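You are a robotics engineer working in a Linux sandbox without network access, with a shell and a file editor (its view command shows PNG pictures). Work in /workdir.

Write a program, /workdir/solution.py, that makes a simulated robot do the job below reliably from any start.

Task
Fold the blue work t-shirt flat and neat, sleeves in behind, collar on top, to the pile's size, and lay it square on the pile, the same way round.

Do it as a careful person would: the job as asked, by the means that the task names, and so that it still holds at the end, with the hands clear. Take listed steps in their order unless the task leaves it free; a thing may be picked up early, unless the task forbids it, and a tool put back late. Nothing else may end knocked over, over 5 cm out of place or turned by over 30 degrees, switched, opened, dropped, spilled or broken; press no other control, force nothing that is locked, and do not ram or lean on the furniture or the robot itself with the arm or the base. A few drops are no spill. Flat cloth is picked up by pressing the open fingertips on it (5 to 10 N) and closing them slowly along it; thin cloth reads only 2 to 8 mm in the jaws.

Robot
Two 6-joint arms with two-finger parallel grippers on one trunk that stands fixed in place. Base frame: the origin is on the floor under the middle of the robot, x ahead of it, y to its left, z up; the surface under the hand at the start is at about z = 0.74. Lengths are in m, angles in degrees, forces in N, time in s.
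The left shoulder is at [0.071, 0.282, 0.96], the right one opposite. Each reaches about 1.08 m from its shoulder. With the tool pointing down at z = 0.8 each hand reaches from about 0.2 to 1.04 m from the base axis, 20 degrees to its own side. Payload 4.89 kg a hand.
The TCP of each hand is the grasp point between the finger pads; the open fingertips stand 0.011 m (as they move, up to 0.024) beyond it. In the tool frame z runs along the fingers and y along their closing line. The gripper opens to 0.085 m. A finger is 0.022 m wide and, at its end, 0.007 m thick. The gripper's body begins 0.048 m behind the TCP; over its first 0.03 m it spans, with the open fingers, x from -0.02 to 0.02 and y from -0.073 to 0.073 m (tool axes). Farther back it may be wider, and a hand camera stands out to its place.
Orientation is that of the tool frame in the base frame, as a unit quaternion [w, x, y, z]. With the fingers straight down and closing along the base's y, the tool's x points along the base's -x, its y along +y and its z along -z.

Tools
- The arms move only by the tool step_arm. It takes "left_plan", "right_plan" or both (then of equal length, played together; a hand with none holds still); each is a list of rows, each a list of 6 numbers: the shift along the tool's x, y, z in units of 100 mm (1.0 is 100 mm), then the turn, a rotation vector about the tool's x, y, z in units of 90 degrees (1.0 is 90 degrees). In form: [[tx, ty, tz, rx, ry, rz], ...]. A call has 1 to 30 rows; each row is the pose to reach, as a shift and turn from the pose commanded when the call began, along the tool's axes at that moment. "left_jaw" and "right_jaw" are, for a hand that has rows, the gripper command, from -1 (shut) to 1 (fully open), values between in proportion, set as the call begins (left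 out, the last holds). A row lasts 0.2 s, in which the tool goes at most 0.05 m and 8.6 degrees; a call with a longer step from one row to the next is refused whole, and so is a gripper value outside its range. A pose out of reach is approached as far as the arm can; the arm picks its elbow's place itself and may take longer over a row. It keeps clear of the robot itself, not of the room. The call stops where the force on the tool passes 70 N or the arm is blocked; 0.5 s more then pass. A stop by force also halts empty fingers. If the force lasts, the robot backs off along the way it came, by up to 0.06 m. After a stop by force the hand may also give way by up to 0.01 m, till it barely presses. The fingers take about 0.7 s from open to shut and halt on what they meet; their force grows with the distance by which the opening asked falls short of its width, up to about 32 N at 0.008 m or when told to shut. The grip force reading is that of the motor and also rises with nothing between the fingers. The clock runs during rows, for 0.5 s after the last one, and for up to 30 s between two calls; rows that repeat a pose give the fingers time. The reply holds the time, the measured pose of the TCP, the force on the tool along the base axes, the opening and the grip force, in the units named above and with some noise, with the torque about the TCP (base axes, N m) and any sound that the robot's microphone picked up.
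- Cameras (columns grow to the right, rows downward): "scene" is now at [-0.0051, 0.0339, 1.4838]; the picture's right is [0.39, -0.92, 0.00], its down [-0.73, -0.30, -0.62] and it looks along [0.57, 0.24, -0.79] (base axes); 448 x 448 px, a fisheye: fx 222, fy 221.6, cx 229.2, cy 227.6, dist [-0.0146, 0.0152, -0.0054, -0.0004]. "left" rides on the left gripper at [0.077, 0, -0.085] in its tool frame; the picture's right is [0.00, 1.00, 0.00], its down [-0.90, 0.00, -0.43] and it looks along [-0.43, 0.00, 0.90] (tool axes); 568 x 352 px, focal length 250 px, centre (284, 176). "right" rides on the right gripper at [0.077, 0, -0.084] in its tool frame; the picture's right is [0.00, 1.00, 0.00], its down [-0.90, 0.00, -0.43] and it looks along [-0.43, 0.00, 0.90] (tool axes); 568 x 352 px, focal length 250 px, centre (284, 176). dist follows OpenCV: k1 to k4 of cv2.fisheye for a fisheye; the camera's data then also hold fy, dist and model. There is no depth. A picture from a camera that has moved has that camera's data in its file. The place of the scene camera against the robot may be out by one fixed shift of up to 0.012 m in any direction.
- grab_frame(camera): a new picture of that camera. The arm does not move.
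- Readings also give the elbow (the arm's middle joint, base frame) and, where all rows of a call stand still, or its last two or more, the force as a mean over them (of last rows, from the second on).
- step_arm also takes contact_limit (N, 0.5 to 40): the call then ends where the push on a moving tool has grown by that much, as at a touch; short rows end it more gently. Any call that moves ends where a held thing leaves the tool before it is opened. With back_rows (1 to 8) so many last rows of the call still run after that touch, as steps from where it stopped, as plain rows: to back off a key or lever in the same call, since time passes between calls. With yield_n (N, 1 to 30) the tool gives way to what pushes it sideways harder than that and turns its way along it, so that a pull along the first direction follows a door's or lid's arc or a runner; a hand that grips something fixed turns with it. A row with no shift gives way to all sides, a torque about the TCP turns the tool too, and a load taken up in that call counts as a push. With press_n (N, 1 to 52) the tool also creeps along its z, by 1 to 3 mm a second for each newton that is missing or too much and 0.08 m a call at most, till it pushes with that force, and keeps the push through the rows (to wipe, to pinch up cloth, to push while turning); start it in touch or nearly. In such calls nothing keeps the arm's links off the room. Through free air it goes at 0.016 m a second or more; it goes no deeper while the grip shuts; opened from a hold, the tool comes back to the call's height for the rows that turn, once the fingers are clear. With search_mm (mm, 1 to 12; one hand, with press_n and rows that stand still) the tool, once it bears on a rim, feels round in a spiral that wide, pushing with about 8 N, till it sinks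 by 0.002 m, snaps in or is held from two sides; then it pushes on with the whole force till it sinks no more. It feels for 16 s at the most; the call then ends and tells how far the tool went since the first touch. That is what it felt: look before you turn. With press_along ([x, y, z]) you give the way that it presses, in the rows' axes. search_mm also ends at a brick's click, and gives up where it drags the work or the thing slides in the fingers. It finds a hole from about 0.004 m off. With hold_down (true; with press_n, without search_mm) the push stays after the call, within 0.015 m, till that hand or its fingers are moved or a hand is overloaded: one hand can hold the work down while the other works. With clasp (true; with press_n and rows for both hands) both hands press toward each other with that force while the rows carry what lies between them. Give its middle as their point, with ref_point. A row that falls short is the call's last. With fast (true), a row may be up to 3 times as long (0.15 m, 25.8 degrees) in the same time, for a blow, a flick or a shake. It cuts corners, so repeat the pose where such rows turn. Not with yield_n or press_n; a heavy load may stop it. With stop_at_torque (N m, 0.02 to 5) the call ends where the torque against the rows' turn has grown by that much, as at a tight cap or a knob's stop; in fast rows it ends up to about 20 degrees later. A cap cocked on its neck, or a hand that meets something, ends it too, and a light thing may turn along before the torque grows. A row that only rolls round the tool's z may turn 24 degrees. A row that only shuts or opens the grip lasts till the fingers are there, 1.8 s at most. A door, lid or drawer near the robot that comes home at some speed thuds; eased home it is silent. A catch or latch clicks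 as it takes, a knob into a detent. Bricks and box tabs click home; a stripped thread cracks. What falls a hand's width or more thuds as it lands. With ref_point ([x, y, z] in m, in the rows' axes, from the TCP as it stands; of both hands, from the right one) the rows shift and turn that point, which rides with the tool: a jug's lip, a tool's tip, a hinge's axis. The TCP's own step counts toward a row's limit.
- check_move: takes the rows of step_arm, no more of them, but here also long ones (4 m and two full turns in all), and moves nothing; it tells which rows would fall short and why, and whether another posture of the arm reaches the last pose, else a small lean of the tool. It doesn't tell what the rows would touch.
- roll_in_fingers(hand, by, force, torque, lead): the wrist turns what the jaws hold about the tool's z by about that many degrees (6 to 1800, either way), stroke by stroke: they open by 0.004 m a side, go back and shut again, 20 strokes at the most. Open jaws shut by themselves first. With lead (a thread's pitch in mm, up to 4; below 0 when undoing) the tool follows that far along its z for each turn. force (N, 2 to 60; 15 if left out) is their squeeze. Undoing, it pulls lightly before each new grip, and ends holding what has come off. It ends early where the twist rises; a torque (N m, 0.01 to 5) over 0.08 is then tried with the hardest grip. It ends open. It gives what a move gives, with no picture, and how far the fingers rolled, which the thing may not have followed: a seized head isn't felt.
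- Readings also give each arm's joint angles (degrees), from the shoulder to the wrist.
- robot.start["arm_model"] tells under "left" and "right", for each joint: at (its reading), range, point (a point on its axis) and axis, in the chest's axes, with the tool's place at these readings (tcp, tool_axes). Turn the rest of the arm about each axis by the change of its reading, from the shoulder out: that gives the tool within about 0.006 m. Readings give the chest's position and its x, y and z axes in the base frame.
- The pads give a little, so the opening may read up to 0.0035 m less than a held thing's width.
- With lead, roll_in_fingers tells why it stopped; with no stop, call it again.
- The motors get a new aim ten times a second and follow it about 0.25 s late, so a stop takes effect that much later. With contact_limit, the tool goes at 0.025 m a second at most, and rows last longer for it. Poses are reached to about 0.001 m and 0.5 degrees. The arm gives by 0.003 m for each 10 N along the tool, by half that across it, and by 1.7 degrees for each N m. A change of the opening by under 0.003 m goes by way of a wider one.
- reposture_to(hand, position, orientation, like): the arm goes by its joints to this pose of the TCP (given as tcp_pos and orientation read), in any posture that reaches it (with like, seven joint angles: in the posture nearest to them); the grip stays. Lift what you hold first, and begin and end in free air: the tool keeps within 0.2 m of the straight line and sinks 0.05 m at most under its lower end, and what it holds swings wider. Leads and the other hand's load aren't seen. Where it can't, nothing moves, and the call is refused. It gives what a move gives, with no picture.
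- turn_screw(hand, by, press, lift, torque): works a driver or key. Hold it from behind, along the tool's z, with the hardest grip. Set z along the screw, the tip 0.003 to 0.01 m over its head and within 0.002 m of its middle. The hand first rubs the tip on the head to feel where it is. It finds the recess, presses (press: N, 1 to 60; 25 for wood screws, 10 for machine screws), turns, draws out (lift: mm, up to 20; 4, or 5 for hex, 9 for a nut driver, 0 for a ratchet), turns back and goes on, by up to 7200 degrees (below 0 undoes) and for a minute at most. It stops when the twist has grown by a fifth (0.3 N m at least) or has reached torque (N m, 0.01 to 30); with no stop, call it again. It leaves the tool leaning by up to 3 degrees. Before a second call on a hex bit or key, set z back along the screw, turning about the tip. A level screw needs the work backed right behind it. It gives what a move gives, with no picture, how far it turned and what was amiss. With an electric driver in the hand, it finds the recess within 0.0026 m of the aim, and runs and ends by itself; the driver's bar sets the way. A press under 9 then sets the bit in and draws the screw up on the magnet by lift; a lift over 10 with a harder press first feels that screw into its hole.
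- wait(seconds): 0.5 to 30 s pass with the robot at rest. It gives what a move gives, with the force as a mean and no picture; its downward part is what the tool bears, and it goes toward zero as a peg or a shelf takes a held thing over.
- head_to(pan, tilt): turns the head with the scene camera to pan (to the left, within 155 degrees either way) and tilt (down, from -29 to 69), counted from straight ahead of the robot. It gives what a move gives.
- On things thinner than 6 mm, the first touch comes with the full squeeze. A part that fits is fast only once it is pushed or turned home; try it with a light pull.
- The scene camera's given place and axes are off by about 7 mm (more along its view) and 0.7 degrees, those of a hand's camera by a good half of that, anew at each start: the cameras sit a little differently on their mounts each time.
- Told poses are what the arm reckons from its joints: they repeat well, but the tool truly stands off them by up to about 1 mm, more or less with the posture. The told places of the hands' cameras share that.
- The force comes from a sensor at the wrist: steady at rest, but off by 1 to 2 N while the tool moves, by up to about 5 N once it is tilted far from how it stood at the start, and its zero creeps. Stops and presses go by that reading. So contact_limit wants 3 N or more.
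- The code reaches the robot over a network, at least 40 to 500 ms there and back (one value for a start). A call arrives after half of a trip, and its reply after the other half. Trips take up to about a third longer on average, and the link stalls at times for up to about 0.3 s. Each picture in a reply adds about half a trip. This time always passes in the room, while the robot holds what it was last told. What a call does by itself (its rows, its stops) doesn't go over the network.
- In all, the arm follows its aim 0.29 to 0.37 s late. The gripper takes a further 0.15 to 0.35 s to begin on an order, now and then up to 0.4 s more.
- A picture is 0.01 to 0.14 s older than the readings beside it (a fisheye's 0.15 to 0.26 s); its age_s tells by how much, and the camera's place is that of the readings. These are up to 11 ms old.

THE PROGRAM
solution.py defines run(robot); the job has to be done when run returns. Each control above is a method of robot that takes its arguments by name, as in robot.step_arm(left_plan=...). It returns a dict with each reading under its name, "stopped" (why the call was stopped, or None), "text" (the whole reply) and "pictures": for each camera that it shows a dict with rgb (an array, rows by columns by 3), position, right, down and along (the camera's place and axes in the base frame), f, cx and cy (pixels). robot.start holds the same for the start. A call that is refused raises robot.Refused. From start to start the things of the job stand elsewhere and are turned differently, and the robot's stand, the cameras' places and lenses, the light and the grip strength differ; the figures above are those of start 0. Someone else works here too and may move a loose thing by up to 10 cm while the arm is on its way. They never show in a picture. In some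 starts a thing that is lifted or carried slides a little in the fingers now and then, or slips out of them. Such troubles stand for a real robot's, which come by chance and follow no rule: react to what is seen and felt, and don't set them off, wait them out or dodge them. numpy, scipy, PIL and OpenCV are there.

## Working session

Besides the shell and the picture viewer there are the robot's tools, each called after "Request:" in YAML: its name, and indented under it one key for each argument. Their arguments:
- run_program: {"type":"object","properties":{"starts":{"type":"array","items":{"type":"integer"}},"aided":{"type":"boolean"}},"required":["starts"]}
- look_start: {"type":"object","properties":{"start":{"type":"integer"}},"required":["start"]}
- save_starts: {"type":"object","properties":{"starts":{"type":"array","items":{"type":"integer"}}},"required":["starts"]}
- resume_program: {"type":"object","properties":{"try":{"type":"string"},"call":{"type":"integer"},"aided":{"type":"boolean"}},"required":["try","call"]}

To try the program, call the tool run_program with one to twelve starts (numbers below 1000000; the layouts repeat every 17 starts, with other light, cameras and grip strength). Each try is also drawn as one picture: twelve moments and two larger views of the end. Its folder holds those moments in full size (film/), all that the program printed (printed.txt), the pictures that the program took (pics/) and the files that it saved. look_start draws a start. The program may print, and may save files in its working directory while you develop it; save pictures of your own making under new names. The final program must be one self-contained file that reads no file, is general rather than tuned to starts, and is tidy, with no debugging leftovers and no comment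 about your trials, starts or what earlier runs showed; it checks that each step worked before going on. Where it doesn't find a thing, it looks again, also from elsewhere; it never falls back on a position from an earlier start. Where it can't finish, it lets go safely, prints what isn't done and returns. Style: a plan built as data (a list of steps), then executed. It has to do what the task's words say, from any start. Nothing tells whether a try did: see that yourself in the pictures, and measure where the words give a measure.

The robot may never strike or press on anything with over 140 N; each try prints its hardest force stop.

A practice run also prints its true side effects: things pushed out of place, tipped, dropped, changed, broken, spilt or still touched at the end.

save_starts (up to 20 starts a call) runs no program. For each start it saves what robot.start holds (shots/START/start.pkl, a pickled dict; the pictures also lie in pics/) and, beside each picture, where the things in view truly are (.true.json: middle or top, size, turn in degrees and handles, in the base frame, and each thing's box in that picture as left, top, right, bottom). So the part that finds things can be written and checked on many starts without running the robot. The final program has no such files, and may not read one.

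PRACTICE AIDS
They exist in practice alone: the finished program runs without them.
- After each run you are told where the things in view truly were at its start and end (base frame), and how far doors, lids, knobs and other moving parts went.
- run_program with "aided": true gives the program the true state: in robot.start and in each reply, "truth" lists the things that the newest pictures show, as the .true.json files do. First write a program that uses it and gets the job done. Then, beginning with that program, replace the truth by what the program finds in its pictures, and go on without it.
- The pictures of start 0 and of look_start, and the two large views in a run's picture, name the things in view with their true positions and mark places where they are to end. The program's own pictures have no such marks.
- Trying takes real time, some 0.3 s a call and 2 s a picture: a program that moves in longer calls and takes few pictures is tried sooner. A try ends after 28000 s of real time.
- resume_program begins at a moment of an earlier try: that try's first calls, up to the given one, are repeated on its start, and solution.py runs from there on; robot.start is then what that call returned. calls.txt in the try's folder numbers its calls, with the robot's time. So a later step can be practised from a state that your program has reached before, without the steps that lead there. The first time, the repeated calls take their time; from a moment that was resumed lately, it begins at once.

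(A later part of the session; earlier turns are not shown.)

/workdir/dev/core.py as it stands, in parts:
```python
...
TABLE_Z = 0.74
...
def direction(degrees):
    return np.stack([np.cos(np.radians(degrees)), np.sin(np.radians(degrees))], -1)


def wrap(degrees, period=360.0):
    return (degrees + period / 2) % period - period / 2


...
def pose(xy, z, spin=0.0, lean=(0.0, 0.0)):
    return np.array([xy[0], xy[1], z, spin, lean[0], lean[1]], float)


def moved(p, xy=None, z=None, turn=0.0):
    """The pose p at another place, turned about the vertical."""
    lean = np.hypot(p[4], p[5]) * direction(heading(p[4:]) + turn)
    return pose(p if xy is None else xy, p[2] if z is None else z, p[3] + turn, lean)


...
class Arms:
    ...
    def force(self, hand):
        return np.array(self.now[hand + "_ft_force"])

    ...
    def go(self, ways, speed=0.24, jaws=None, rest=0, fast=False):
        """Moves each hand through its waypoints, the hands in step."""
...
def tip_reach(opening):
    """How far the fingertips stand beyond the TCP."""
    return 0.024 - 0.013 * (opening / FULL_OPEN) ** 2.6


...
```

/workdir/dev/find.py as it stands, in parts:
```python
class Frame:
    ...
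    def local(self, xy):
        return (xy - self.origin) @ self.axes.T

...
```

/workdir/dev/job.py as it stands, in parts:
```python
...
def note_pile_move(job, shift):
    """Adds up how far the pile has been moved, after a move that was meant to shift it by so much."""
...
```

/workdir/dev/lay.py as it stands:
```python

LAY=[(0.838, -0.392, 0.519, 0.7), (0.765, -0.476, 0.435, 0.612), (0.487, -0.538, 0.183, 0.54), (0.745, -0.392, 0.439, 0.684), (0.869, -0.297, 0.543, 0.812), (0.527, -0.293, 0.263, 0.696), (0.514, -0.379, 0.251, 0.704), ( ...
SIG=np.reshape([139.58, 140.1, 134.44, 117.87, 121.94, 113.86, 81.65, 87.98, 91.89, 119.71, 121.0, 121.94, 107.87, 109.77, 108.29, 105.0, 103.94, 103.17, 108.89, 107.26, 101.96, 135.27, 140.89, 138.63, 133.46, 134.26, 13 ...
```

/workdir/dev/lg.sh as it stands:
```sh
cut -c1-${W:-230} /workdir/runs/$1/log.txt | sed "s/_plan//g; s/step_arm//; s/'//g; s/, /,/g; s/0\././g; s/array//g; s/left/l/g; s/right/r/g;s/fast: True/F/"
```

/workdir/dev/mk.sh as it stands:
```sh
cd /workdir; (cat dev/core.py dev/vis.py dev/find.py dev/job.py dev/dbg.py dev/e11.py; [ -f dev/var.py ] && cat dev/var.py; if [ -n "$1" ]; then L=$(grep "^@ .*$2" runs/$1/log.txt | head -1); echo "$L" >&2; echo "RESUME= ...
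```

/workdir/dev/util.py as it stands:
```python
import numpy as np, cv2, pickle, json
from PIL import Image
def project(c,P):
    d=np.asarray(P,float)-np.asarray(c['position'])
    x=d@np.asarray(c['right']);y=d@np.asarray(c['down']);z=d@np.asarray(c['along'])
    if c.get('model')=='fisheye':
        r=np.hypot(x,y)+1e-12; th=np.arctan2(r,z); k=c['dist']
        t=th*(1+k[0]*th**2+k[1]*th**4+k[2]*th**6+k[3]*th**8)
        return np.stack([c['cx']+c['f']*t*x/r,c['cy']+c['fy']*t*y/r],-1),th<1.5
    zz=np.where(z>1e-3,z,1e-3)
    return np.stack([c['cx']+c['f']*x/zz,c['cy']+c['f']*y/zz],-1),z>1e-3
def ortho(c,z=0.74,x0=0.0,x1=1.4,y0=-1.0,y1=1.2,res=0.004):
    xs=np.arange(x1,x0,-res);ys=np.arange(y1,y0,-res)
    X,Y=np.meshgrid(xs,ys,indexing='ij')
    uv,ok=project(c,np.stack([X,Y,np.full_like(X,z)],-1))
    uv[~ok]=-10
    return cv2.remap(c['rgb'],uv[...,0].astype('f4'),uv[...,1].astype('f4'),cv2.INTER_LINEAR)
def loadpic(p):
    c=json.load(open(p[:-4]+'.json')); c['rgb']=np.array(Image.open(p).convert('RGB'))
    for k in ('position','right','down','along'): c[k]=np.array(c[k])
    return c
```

View /tmp/a.png

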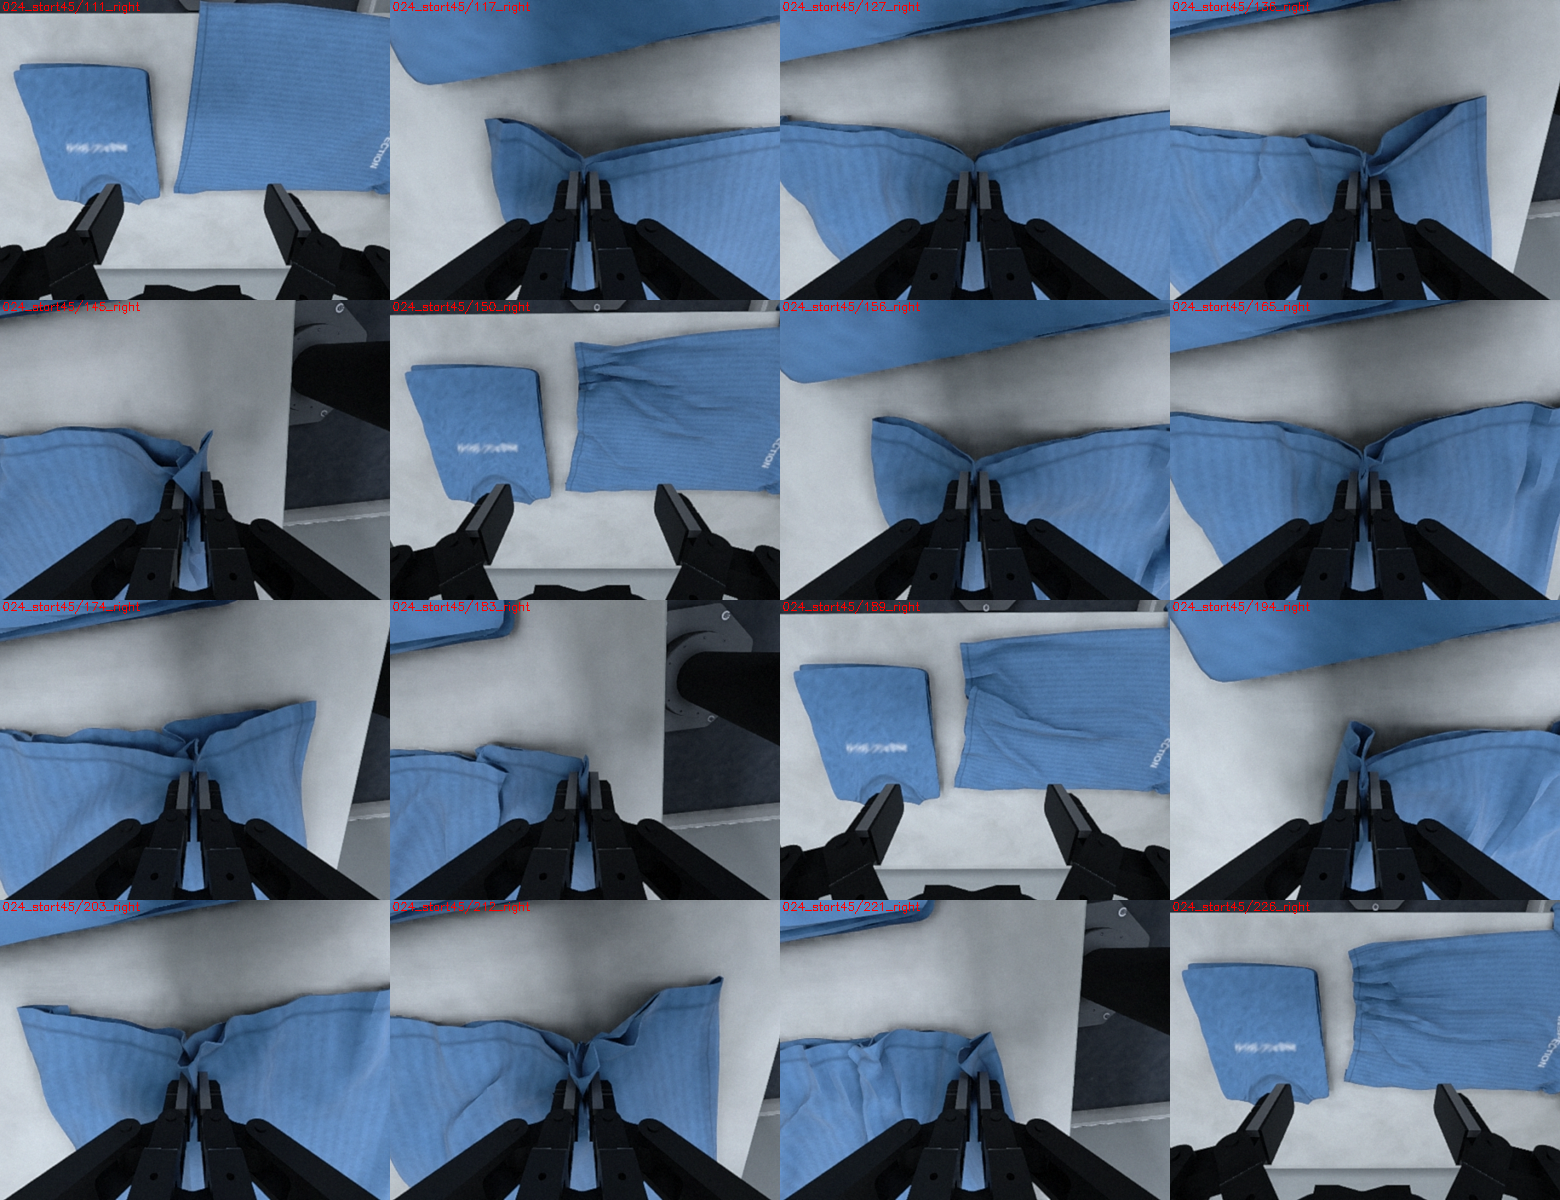

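```bash
cd /workdir; ls runs | tr '\n' ' '; for r in $(ls runs | grep -E '^01[5-7]'); do echo == $r; W=150 sh dev/lg.sh $r | grep -E 'r:\[[^]]*,\.7[4-7][0-9]*\]' | head -14; done 2>/dev/null | head -60
```

```text
002_start1 003_start11 004_start11 005_start10 005_start11 005_start15 005_start6 006_start10 006_start11 007_start10 007_start11 007_start15 007_start2 007_start5 007_start6 009_start11 009_start28 009_start45 009_start62 009_start79 009_start96 010_start28 011_start28 012_start28 013_start11 013_start113 013_start130 013_start28 013_start45 013_start62 013_start79 013_start96 014_start0 014_start10 014_start11 014_start13 014_start15 014_start2 014_start5 014_start6 015_start8 015_start9 016_start8 016_start9 017_start8 017_start9 018_start0 018_start10 018_start11 018_start15 018_start2 018_start5 018_start6 018_start8 019_start11 020_start11 021_start11 022_start17 022_start18 022_start19 022_start20 022_start21 022_start22 022_start23 022_start24 022_start25 022_start26 022_start27 022_start32 023_start34 023_start36 023_start38 023_start39 023_start42 023_start44 023_start45 023_start49 024_start45 == 015_start8
== 015_start9
== 016_start8
== 016_start9
== 017_start8
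11 [13r 19.8s]  {r: 15,r_jaw: 1.0} r:[.86,.123,.764] F[-3.7,-1.0,6.6] w.0857 
12 [18r 23.7s]  {r: 14} r:[.833,-.089,.765] F[1.2,5.9,8.0] w.0861 
13 [19r 25.0s]  {r: 1} r:[.836,-.061,.759] F[.0,-.5,-.3] w.0853 
19 [27r 37.4s]  {r: 14,r_jaw: 1.0} r:[1.04,-.253,.761] F[.0,.1,.1] w.0853 
20 [30r 39.9s]  {r: 7} r:[.931,-.248,.763] F[3.7,-.9,3.3] w.0853 
21 [31r 41.2s]  {r: 1} r:[.96,-.249,.76] F[-.4,-.2,-1.2] w.0853 
27 [38r 52.4s]  {r: 11,r_jaw: 1.0} r:[.496,-.228,.76] F[.2,.5,-.7] w.0853 
28 [40r 54.9s]  {r: 7} r:[.595,-.232,.764] F[-6.0,-.4,8.9] w.0861 
29 [41r 56.2s]  {r: 1} r:[.566,-.231,.76] F[-.1,.4,-.8] w.0853 
== 017_start9
9 [10r 14.4s]  {r: 18,r_jaw: 1.0} r:[.782,-.123,.759] F[-.1,-.1,.9] w.0851 
10 [14r 18.2s]  {r: 14} r:[.84,-.33,.76] F[.1,1.6,1.4] w.0851 
11 [15r 19.4s]  {r: 1} r:[.832,-.302,.759] F[-.1,-.6,.6] w.0851 
17 [23r 31.8s]  {r: 14,r_jaw: 1.0} r:[1.092,-.417,.764] F[-5.8,.1,11.2] w.0851 
18 [26r 34.2s]  {r: 7} r:[.987,-.448,.762] F[2.5,1.1,5.3] w.0851 
19 [28r 36.3s]  {r: 1} r:[1.016,-.441,.76] F[-1.0,-.3,.8] w.0851 
25 [35r 49.4s]  {r: 11,r_jaw: 1.0} r:[.574,-.564,.76] F[-.5,-.6,1.8] w.0851 
26 [38r 51.8s]  {r: 7} r:[.67,-.539,.763] F[-6.0,-2.5,9.6] w.0863 
27 [39r 53.1s]  {r: 1} r:[.654,-.543,.758] F[-.9,-.1,.0] w.0851 stopped in row 1 (r hand): the held thing l the t
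```

```bash
cd /workdir
cat > dev/var.py <<'E'
V=dict(pull=1.5,ins=0.06,xo=0.085,add=0.01,lean=40,end=0.02,narrow=0.012)
VARS={}
def xp(job):
    arms=job.arms
    for axis,shift,lean,clear,op in [(0,.09,15,.0065,.085),(1,.09,15,.002,.085),(1,-.09,30,.002,.085),(0,-.09,0,.002,.085),(0,.09,15,.002,.085),(1,.09,30,.0065,.085),(1,-.09,15,.002,.07),(0,.09,30,.002,.07)]:
        pile=job.pile
        def at_side(part, gap, height):
            way = np.sign(shift) * direction(pile.angle + 90 * axis)
            place = pile.origin + shift * part * pile.axes[axis] - way * (pile.size[axis] / 2 + 0.013 + gap)
            return pose(place, TABLE_Z + height, wrap(pile.angle + 90 * axis, 180), lean * way)
        h=clear+tip_reach(op)*np.cos(np.radians(lean))+.011*np.sin(np.radians(lean))
        try:
            arms.go({"right": [at_side(0, 0.045, 0.15), at_side(0, 0.04, h)]},jaws={"right":op},rest=2)
            out=[(round(arms.now['right_tcp_pos'][2]-TABLE_Z-h,4),arms.force('right').tolist())]
            for part in (0.1,.5,1):
                arms.go({"right":[at_side(part,0,h)]},0.06)
                out.append((round(arms.now['right_tcp_pos'][2]-TABLE_Z-h,4),arms.force('right').tolist()))
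                if arms.force('right')[2]>20: break
            arms.go({"right": [at_side(part, 0.04, h+.005),at_side(part, 0.04, 0.15)]})
            note_pile_move(job, shift * pile.axes[axis])
            print(axis,shift,lean,clear,op,[(float(a),b) for a,b in out],pile.local(job.pile.origin),round(job.pile.angle-pile.angle,1))
        except Trouble as e: print(axis,shift,e); arms.go({"right":[moved(arms.aim['right'],z=.9)]})
PLAN=PLAN[:1]+[("push",xp)]
E
sh dev/mk.sh
```

```text
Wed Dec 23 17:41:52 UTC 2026
```

Request:
run_program:
  starts: [46,47]
  aided: true

```text
start 46: the program ran to its end; ended at 103 s after 64 calls; force stops 0; side effects: tee pile was pushed out of place; picture: runs/025_start46/film.png
truly, at the start (base frame, m): blue work t-shirt middle [0.707, -0.117, 0.781], its own corners (two of the hem, then the upper outer ends) [[0.579, -0.054, 0.742], [0.71, -0.099, 0.741], [0.611, -0.18, 0.743], [0.65, -0.029, 0.741]], the middle of its top edge [0.844, -0.145, 0.749], 13% lying open; folded work t-shirt middle [0.709, -0.379, 0.769], turned -87.0 degrees; folded work t-shirt middle [0.714, -0.384, 0.749], turned -89.0 degrees
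truly, at the end (base frame, m): blue work t-shirt middle [0.707, -0.122, 0.767], its own corners (two of the hem, then the upper outer ends) [[0.553, -0.023, 0.747], [0.702, -0.127, 0.741], [0.645, -0.241, 0.747], [0.631, 0.027, 0.741]], the middle of its top edge [0.851, -0.131, 0.743], 17% lying open
{'pull': 1.5, 'ins': 0.06, 'xo': 0.085, 'add': 0.01, 'lean': 40, 'end': 0.02, 'narrow': 0.012}
0 0.09 15 0.0065 0.085 [(-0.0001, [-0.1, -0.2, -0.1]), (0.0011, [-3.0, -0.6, 2.3]), (0.005, [-8.3, -1.1, 12.4]), (0.0072, [-11.4, -0.9, 17.8])] [0.079 0.002] 2.5
1 0.09 15 0.002 0.085 [(0.0008, [0.4, -0.9, -0.8]), (0.0007, [0.7, -2.8, -0.3]), (0.001, [0.3, -2.6, -0.5]), (0.0006, [0.7, -3.0, -0.8])] [-0.017  0.088] 3.5
1 -0.09 30 0.002 0.085 [(0.0113, [-3.4, -1.0, 28.1]), (0.0038, [-5.6, 15.1, 33.5])] [ 0.02  -0.035] 0.5
0 -0.09 0 0.002 0.085 [(0.0014, [0.8, -0.2, 0.9]), (0.0008, [1.7, 0.4, 0.9]), (0.0007, [1.7, 0.7, -0.1]), (0.0015, [1.9, 0.8, 1.0])] [-0.101 -0.004] 2.0
0 0.09 15 0.002 0.085 [(0.003, [0.0, -0.3, -0.6]), (0.0031, [-2.8, -0.6, 1.7]), (0.0057, [-6.6, -1.6, 9.1]), (0.0095, [-11.4, -3.9, 18.6])] [0.078 0.007] 1.5
1 0.09 30 0.0065 0.085 [(0.0039, [0.6, -1.2, -1.1]), (0.0043, [0.2, -3.7, 0.7]), (0.008, [2.1, -8.9, 9.1]), (0.0103, [1.9, -11.0, 12.9])] [-0.001  0.063] -0.5
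1 -0.09 15 0.002 0.07 [(0.0084, [-0.6, 1.4, 24.1]), (0.0044, [-3.1, 8.5, 13.3]), (0.0044, [-2.7, 9.2, 13.0]), (0.0045, [-2.1, 9.3, 12.4])] [ 0.013 -0.115] 3.5
0 0.09 30 0.002 0.07 [(0.0002, [0.2, -0.9, -1.0]), (0.0034, [-2.8, -3.2, 6.3]), (0.007, [-8.5, -4.2, 13.5]), (0.0069, [-6.9, -5.7, 12.2])] [0.084 0.001] 0.0
done 64

start 47: the program ran to its end; ended at 97 s after 55 calls; force stops 2, the hardest at 70 N; side effects: tee pile was pushed out of place; picture: runs/025_start47/film.png
truly, at the start (base frame, m): blue work t-shirt middle [0.714, -0.026, 0.781], its own corners (two of the hem, then the upper outer ends) [[0.571, -0.016, 0.742], [0.709, -0.008, 0.741], [0.648, -0.121, 0.743], [0.627, 0.034, 0.741]], the middle of its top edge [0.851, -0.001, 0.749], 13% lying open; folded work t-shirt middle [0.777, -0.33, 0.769], turned -80.0 degrees; folded work t-shirt middle [0.782, -0.329, 0.749], turned -82.0 degrees
truly, at the end (base frame, m): blue work t-shirt middle [0.732, -0.018, 0.77], its own corners (two of the hem, then the upper outer ends) [[0.569, 0.02, 0.742], [0.729, 0.01, 0.742], [0.634, -0.076, 0.744], [0.656, 0.066, 0.741]], the middle of its top edge [0.858, -0.034, 0.745], 15% lying open; folded work t-shirt middle [0.998, -0.159, 0.769], turned -58.0 degrees; folded work t-shirt middle [1.004, -0.178, 0.749], turned -65.0 degrees
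{'pull': 1.5, 'ins': 0.06, 'xo': 0.085, 'add': 0.01, 'lean': 40, 'end': 0.02, 'narrow': 0.012}
0 0.09 15 0.0065 0.085 [(0.0003, [-0.2, 0.3, -0.3]), (0.0017, [-3.3, -1.6, 4.7]), (0.0036, [-5.6, -1.9, 8.5]), (0.0039, [-6.6, -1.5, 11.2])] [0.086 0.015] 4.5
1 0.09 15 0.002 0.085 [(0.0029, [1.3, -0.2, 0.3]), (0.0034, [1.5, -1.8, 0.6]), (0.0034, [0.4, -2.4, 1.4]), (0.0034, [1.3, -3.1, 1.6])] [-0.005  0.095] 4.5
1 -0.09 30 0.002 0.085 [(0.0146, [-4.7, -1.9, 25.3]), (0.0087, [-12.4, 15.2, 39.1])] [ 0.006 -0.032] 0.0
0 -0.09 stopped in row 17 (right hand): the force on the tool passed its limit at 70 N (the readings are from after the stop); the commanded pose is now the measured one
0 0.09 15 0.002 0.085 [(-0.0019, [0.4, -1.1, 2.8]), (-0.0019, [-3.3, -2.3, 4.0]), (-0.002, [-3.0, -3.2, 3.4]), (-0.0017, [-2.5, -1.5, 1.5])] [0.101 0.006] 5.0
1 0.09 30 0.0065 0.085 [(0.0073, [-8.9, -3.4, 16.0]), (0.0016, [2.7, -5.9, 5.8]), (0.0013, [2.9, -6.5, 6.2]), (0.0015, [3.1, -6.1, 6.4])] [0.    0.086] 2.0
1 -0.09 15 0.002 0.07 [(0.0021, [-4.4, -1.0, 9.8]), (-0.0005, [-3.1, 3.8, 3.3]), (-0.0003, [-3.3, 3.1, 4.1]), (-0.0007, [-3.6, 3.3, 3.8])] [ 0.008 -0.104] 6.0
0 0.09 stopped in row 4 (right hand): the force on the tool passed its limit at 70 N (the readings are from after the stop); the commanded pose is now the measured one
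done 55
```

```bash
cd /workdir
W=150 sh dev/lg.sh 023_start45 | sed -n '/pinch the hem on/,/fold the first/p' | grep -v '^@'; W=150 sh dev/lg.sh 024_start45 | grep -v '^@' | head -12;  W=150 sh dev/lg.sh 023_start49 | sed -n '/pinch the hem on/,/fold the first/p' | grep -v '^@' | tail -6; W=200 sh dev/lg.sh 025_start47 | grep -B1 "70 N (the"
```

```text
## pinch the hem on the first fold line
84 [1478r 162.1s]  {r: 1,r_jaw: -.06} r:[.739,-.11,.773] F[.3,.8,-.5] w.04 
85 [1491r 163.4s]  {r: 2} r:[.739,-.108,.852] F[-.2,-.5,-.4] w.04 
86 [1513r 165.6s]  {F,r: 6,r_jaw: 1.0} r:[.639,-.058,.987] F[.4,.0,-.5] w.0853 
87 [1516r 165.6s] grab_frame {camera: r} taken ([[.314,-.049,.734],[.751,-.115,.742],[.557,.411,.741],[.311,.482,.68]],
88 [1536r 168.0s]  {F,r: 5,r_jaw: -.18} r:[.65,-.079,.862] F[.2,.1,.2] w.0348 
89 [1541r 168.0s] grab_frame {camera: r} taken ([[.314,-.049,.734],[.751,-.115,.742],[.557,.411,.741],[.311,.482,.68]],
90 [1559r 17.3s]  {r: 4} r:[.65,-.08,.777] F[-.1,.2,.7] w.0348 
91 [1571r 171.7s]  {r: 2} r:[.651,-.08,.766] F[-1.1,-1.1,8.3] w.0352 
92 [1623r 177.6s]  {press_n: 7.0,r: 1,r_jaw: -1.0} r:[.651,-.08,.767] F[.1,1.9,7.2] w.0035 
## fold the first side in behind
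## pinch the hem on the first fold line
1 [10r 162.1s]  {r: 1,r_jaw: -.06} r:[.739,-.109,.772] F[.3,1.1,-.7] w.04 
2 [18r 163.4s]  {r: 2} r:[.739,-.109,.852] F[-.2,-.5,-.4] w.04 
3 [31r 165.6s]  {F,r: 6,r_jaw: 1.0} r:[.475,-.06,1.14] F[.5,.2,-.6] w.0853 
4 [33r 165.6s] grab_frame {camera: r} taken ([[.314,-.049,.734],[.751,-.115,.742],[.557,.411,.741],[.311,.482,.68]],[0
5 [47r 168.3s]  {F,r: 6,r_jaw: -.18} r:[.651,-.08,.777] F[-.3,.2,.4] w.0348 
6 [55r 169.6s]  {r: 2} r:[.652,-.079,.766] F[-.6,-.2,4.0] w.0348 
7 [73r 172.4s]  {press_n: 7.0,r: 1,r_jaw: -1.0} r:[.652,-.079,.767] F[.9,-.1,6.2] w.004 
8 [82r 173.8s]  {r: 2} r:[.652,-.08,.824] F[-.9,.9,-.7] w.0035 
9 [84r 173.8s] grab_frame {camera: r} taken ([[.327,-.064,.744],[.731,-.117,.742],[.557,.41,.741],[.311,.471,.685]],[0
10 [95r 175.6s]  {r: 2} r:[.652,-.08,.767] F[-2.4,-.7,8.0] w.0035 
11 [105r 177.3s]  {press_n: 4.0,r: 1,r_jaw: -.06} r:[.652,-.08,.767] F[.3,.4,.9] w.0395 
90 [1487r 148.2s]  {F,r: 5,r_jaw: -.18} r:[.646,-.082,.861] F[.5,.2,.3] w.0348 
91 [1490r 148.2s] grab_frame {camera: r} taken ([[.328,-.022,.741],[.732,-.114,.742],[.584,.393,.741],[.294,.487,.741]]
92 [1507r 149.9s]  {r: 4} r:[.646,-.082,.777] F[.8,.1,.5] w.0348 
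93 [1518r 151.0s]  {r: 2} r:[.647,-.082,.766] F[-1.2,-.5,9.0] w.0352 
94 [1540r 153.6s]  {press_n: 7.0,r: 1,r_jaw: -1.0} r:[.647,-.081,.766] F[1.2,.0,7.1] w.0015 
## fold the first side in behind
```

```bash
cd /workdir; cat dev/m11.py dev/mock.py dev/ed.py dev/off.py
```

```text
import sys,json,os,time,traceback; sys.path.insert(0,'/workdir/dev'); os.chdir('/tmp')
os.environ['OMP_NUM_THREADS']=os.environ['OPENBLAS_NUM_THREADS']='1'
from mock import *
exec(open('/workdir/dev/lay.py').read())
HALF=np.vstack([[(0,0.235),(0.385,0.235),(0.37,0.275),(0.51,0.335)],S.NECK[::-1]+[0.66,0]])
SH=np.vstack([HALF*[1,-1],HALF[::-1]])
def ring(P): P=np.array(P,float); return S.spaced(np.vstack([P,P[:1]]))
def one(n):
    import io,contextlib; out=io.StringIO()
    with contextlib.redirect_stdout(out):
        tr=json.load(open(f'/workdir/shots/{n}/pics/000_scene.true.json'))['things']; _,_,x0,yl=LAY[n]; x0+=(x0-.2)*.05; S.find_near_edge=lambda *a:x0
        p=max((t for t in tr if t['name'].startswith('folded')),key=lambda t:t['centre'][2])
        m=Mock(n); m.table=S.Table(x0,x0+.75,yl-1.4,yl); job=S.Job(m); st={}
        st['pile']=S.Frame(p['centre'][:2],p['yaw']+90,np.array([.36,.276]))
        S.find_table=lambda *a:m.table; S.find_pile=lambda v:st['pile']; S.find_rim=lambda *a:0; S.find_again=lambda *a:(st['pile'],0); m.note=lambda *a:0; mt=S.match; S.match=lambda o,p,f=None,n=None:mt(o,p,f)
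        class V: 
            seen=cloth=np.ones((9,9),bool); xy=np.zeros((9,9,2)); z=0; area=lambda s,o:s.seen
        def pic(*a,**k): job.view=V(); return job.view
        job.picture=pic; S.printed=lambda v:v.seen; job.shirt=lambda:st['o']
        A=np.array(tr[0]['own_corners'][0][:2]); st['o']=ring([A,A+[.2,-.15],A+[.2,.05]])
        job.arms.force=lambda h:np.array([*S.direction(job.held_line()[1]+90)*-S.SIDE[h]*max(job.held_line()[2]-(.76 if step is S.spread_diagonal else .68 if step is S.spread_by_sleeves else .62),0)*60,7*(job.arms.aim[h][2]<.77)])
        sp=S.spread
        def spread(job,*a):
            sp(job,*a); c,_,w=job.held_line(); f=max(x0+.12,.46)
            if 'w' not in st: st['o']=ring([c+[0,-.35],c+[0,.35],[f+.05,c[1]+.12]]); st['w']=.64
            else: st['o']=ring([c+[0,-.235],c+[0,.235],[f,c[1]+.235],[f,c[1]-.235]])
            return w
        S.spread=spread
        lk=job.look
        def look(*a):
            if step is S.spread_diagonal: c=job.arms.aim['left'][:2]; st['o']=ring([c+[0,-.47],c+[.1,0],c-[.1,0]])
            return lk(*a)
        job.look=look
        rel=job.release
        def release(*a,**k): st['h']={h:job.arms.aim[h].copy() for h in S.HANDS}; rel(*a,**k)
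        job.release=release
        cg=S.choose_grasps
        def choose(*a,**k):
            g,c=cg(*a,**k)
            if c>70 and sys._getframe(1).f_code.co_name=='pinch': print('  ',step.__name__,'cost',round(c) if c<1e9 else c,*[np.round(v,2) for v in g.values()])
            return g,c
        S.choose_grasps=choose
        def put(ang,lo,hi,slack=0,off=.12):
            F=S.Frame(st['h']['right'][:2],ang); P=ring(SH); P[:,1]=np.clip(P[:,1],lo,hi)
            st['o']=ring(F.origin+(P+[-.016-slack,off])@F.axes)
        if hasattr(S,'push_pile'):
            pp=S.push_pile
            def push(job,axis,shift,turn):
                P=st['pile']; st['pile']=S.Frame(P.origin+shift*P.axes[axis],P.angle+turn,P.size); pp(job,axis,shift,turn); print('   push',axis,round(shift,3))
            S.push_pile=push
            sl=S.slide_pile
            def slide(job,shift,turn):
                P=st['pile']; st['pile']=S.Frame(P.origin+shift,P.angle+turn,P.size); print('   slide',shift.round(2),turn); sl(job,shift,turn)
            S.slide_pile=slide
        print('layout',n); t=time.time()
        for name,step,*_ in S.PLAN:
            try: step(job)
            except Exception as e:
                print('   FAIL',name,repr(e),[f.lineno for f in traceback.extract_tb(e.__traceback__)][1:]); break
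            if step is S.lay_face_up: put(0,-1,1,job.arms.aim['right'][2]-.79,.21)
            if step is S.lay_sideways: st['h']=dict(job.arms.aim); put(82,-.22,1,0,.21)
            if step is S.fold_first_side: put(90,-.135,1)
            if step is S.fold_second_side: st['h']['right'][0]+=.24; put(90,-.135,.13)
        print('   calls',m.n,round(m.st['time']),'cpu',round(time.time()-t,1))
from multiprocessing import Pool
with Pool(4,maxtasksperchild=1) as P:
    for o in P.imap(one,[int(a) for a in sys.argv[1:]] or range(17)): print(o,end='')
"""kinematic mock: checks rows, ease and gap"""
import sys,pickle; sys.path.insert(0,'/workdir')
import numpy as np, solution as S
from scipy.spatial.transform import Rotation as R
class Mock:
    class Refused(Exception): pass
    def __init__(s,n):
        s.start=pickle.load(open(f'/workdir/shots/{n}/start.pkl','rb')); s.st={k:v for k,v in s.start.items() if k!='pictures'}; s.st['text']=''; s.n=0; s.a=None
    def step_arm(s,**k):
        s.n+=1; P={}; 
        rows=len(k.get('left_plan') or k.get('right_plan')); st0=dict(s.st); worst={}
        for i in range(rows):
            for h in S.HANDS:
                if h+'_plan' in k:
                    w,x,y,z=st0[h+'_orientation']; A=R.from_quat([x,y,z,w]); r=np.array(k[h+'_plan'][i])
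                    p=np.array(st0[h+'_tcp_pos'])+A.apply(r[:3]*0.1); B=A*R.from_rotvec(r[3:]*90,degrees=True)
                    w,x,y,z=s.st[h+'_orientation']; m=3 if k.get('fast') else 1
                    if np.linalg.norm(p-s.st[h+'_tcp_pos'])>0.05*m or np.degrees((R.from_quat([x,y,z,w]).inv()*B).magnitude())>8.6*m: print('call',s.n,'ROW TOO LONG')
                    x,y,z,w=B.as_quat(); s.st[h+'_tcp_pos']=p.tolist(); s.st[h+'_orientation']=[w,x,y,z]
                    if h+'_jaw' in k: s.st[h+'_width']=max(0.003,(k[h+'_jaw']+1)/2*0.085)
            b=S.Arms.__new__(S.Arms); b.now=s.st; P={h:b.measured(h) for h in S.HANDS}
            for key,val in [(h,s.table.ease(h,P[h])+0.006) for h in P]+[('gap',S.arms_gap(P)-0.025)]:
                if val<worst.get(key,(0,))[0]: worst[key]=(round(float(val),3),i,rows)
        if worst: print('call',s.n,worst)
        s.st['time']+=rows*0.2+0.7; s.st['stopped']='touch' if 'contact_limit' in k else None
        return dict(s.st)
    def head_to(s,**k): s.n+=1; return dict(s.st)
    def grab_frame(s,**k): s.n+=1; return {'text':'','pictures':s.start['pictures']}
class Ed:
    def __init__(s,p): s.p='/workdir/dev/'+p; s.s=open(s.p).read()
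    def __enter__(s): return s
    def __exit__(s,t,*a):
        if t is None: open(s.p,'w').write(s.s)
    def sub(s,a,b):
        assert s.s.count(a)==1,(a,s.s.count(a)); s.s=s.s.replace(a,b)
    def fn(s,name,new):
        """replace the def/class starting with name (with its indent) up to the next one at the same or lower indent"""
        import re
        i=s.s.index(name); ind=len(name)-len(name.lstrip())
        m=re.compile(r'\n+(?= {0,%d}\S)'%ind).search(s.s,i+5); s.s=s.s[:i]+new.rstrip('\n')+(s.s[m.start():] if m else '\n')
# offline helpers: rebuild a job's view from a logged picture
import sys,re,glob,os; sys.path.insert(0,'/workdir'); sys.path.insert(0,'/workdir/dev')
import numpy as np, cv2
from PIL import Image
from util import loadpic
from pk import pics
import solution as S
from solution import *
def state(run,n):
    st=None
    for l in open(f'/workdir/runs/{run}/log.txt'):
        if l.startswith('@') and int(l.split()[1])<n: st=eval(l.split(' ',2)[2])
    return st
def jobs(words,cam,k,pat,z=0.745):
    for r in sorted(sum([glob.glob('/workdir/runs/'+p) for p in pat.split()],[])):
        r=os.path.basename(r)
        L=[(n,f) for s,c,n,f in pics(r) if words in s and c[0]==cam]
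        for n,f in (L if k=='*' else L[k:k+1 or None]):
            st=state(r,n)
            j=Job.__new__(Job); T,P=st[1],st[2]; j.table=Table(*T); j.pile=Frame(P[:2],P[2],np.array(P[3:5]))
            j.cam=loadpic('/workdir/'+f)
            j.view=View([j.cam],(T[0]-0.06,T[2]),(T[1]+0.03,T[3]+0.03),z); j.name=f[5:-4].replace('pics/','')
            yield j
def show(ims,cols,scale=1):
    h=max(i.shape[0] for i in ims); w=max(i.shape[1] for i in ims); out=[]
    for i in ims:
        i=np.asarray(i,float)
        if i.ndim==2: i=np.dstack([i]*3)
        o=np.zeros((h,w,3),np.uint8); o[:i.shape[0],:i.shape[1]]=np.clip(i[::-1,::-1]*230,0,255); out.append(o)
    while len(out)%cols: out.append(0*out[0])
    o=np.vstack([np.hstack(out[k:k+cols]) for k in range(0,len(out),cols)])
    Image.fromarray(cv2.resize(o,None,fx=scale,fy=scale,interpolation=cv2.INTER_AREA if scale<1 else cv2.INTER_CUBIC)).save('/tmp/a.png')
```

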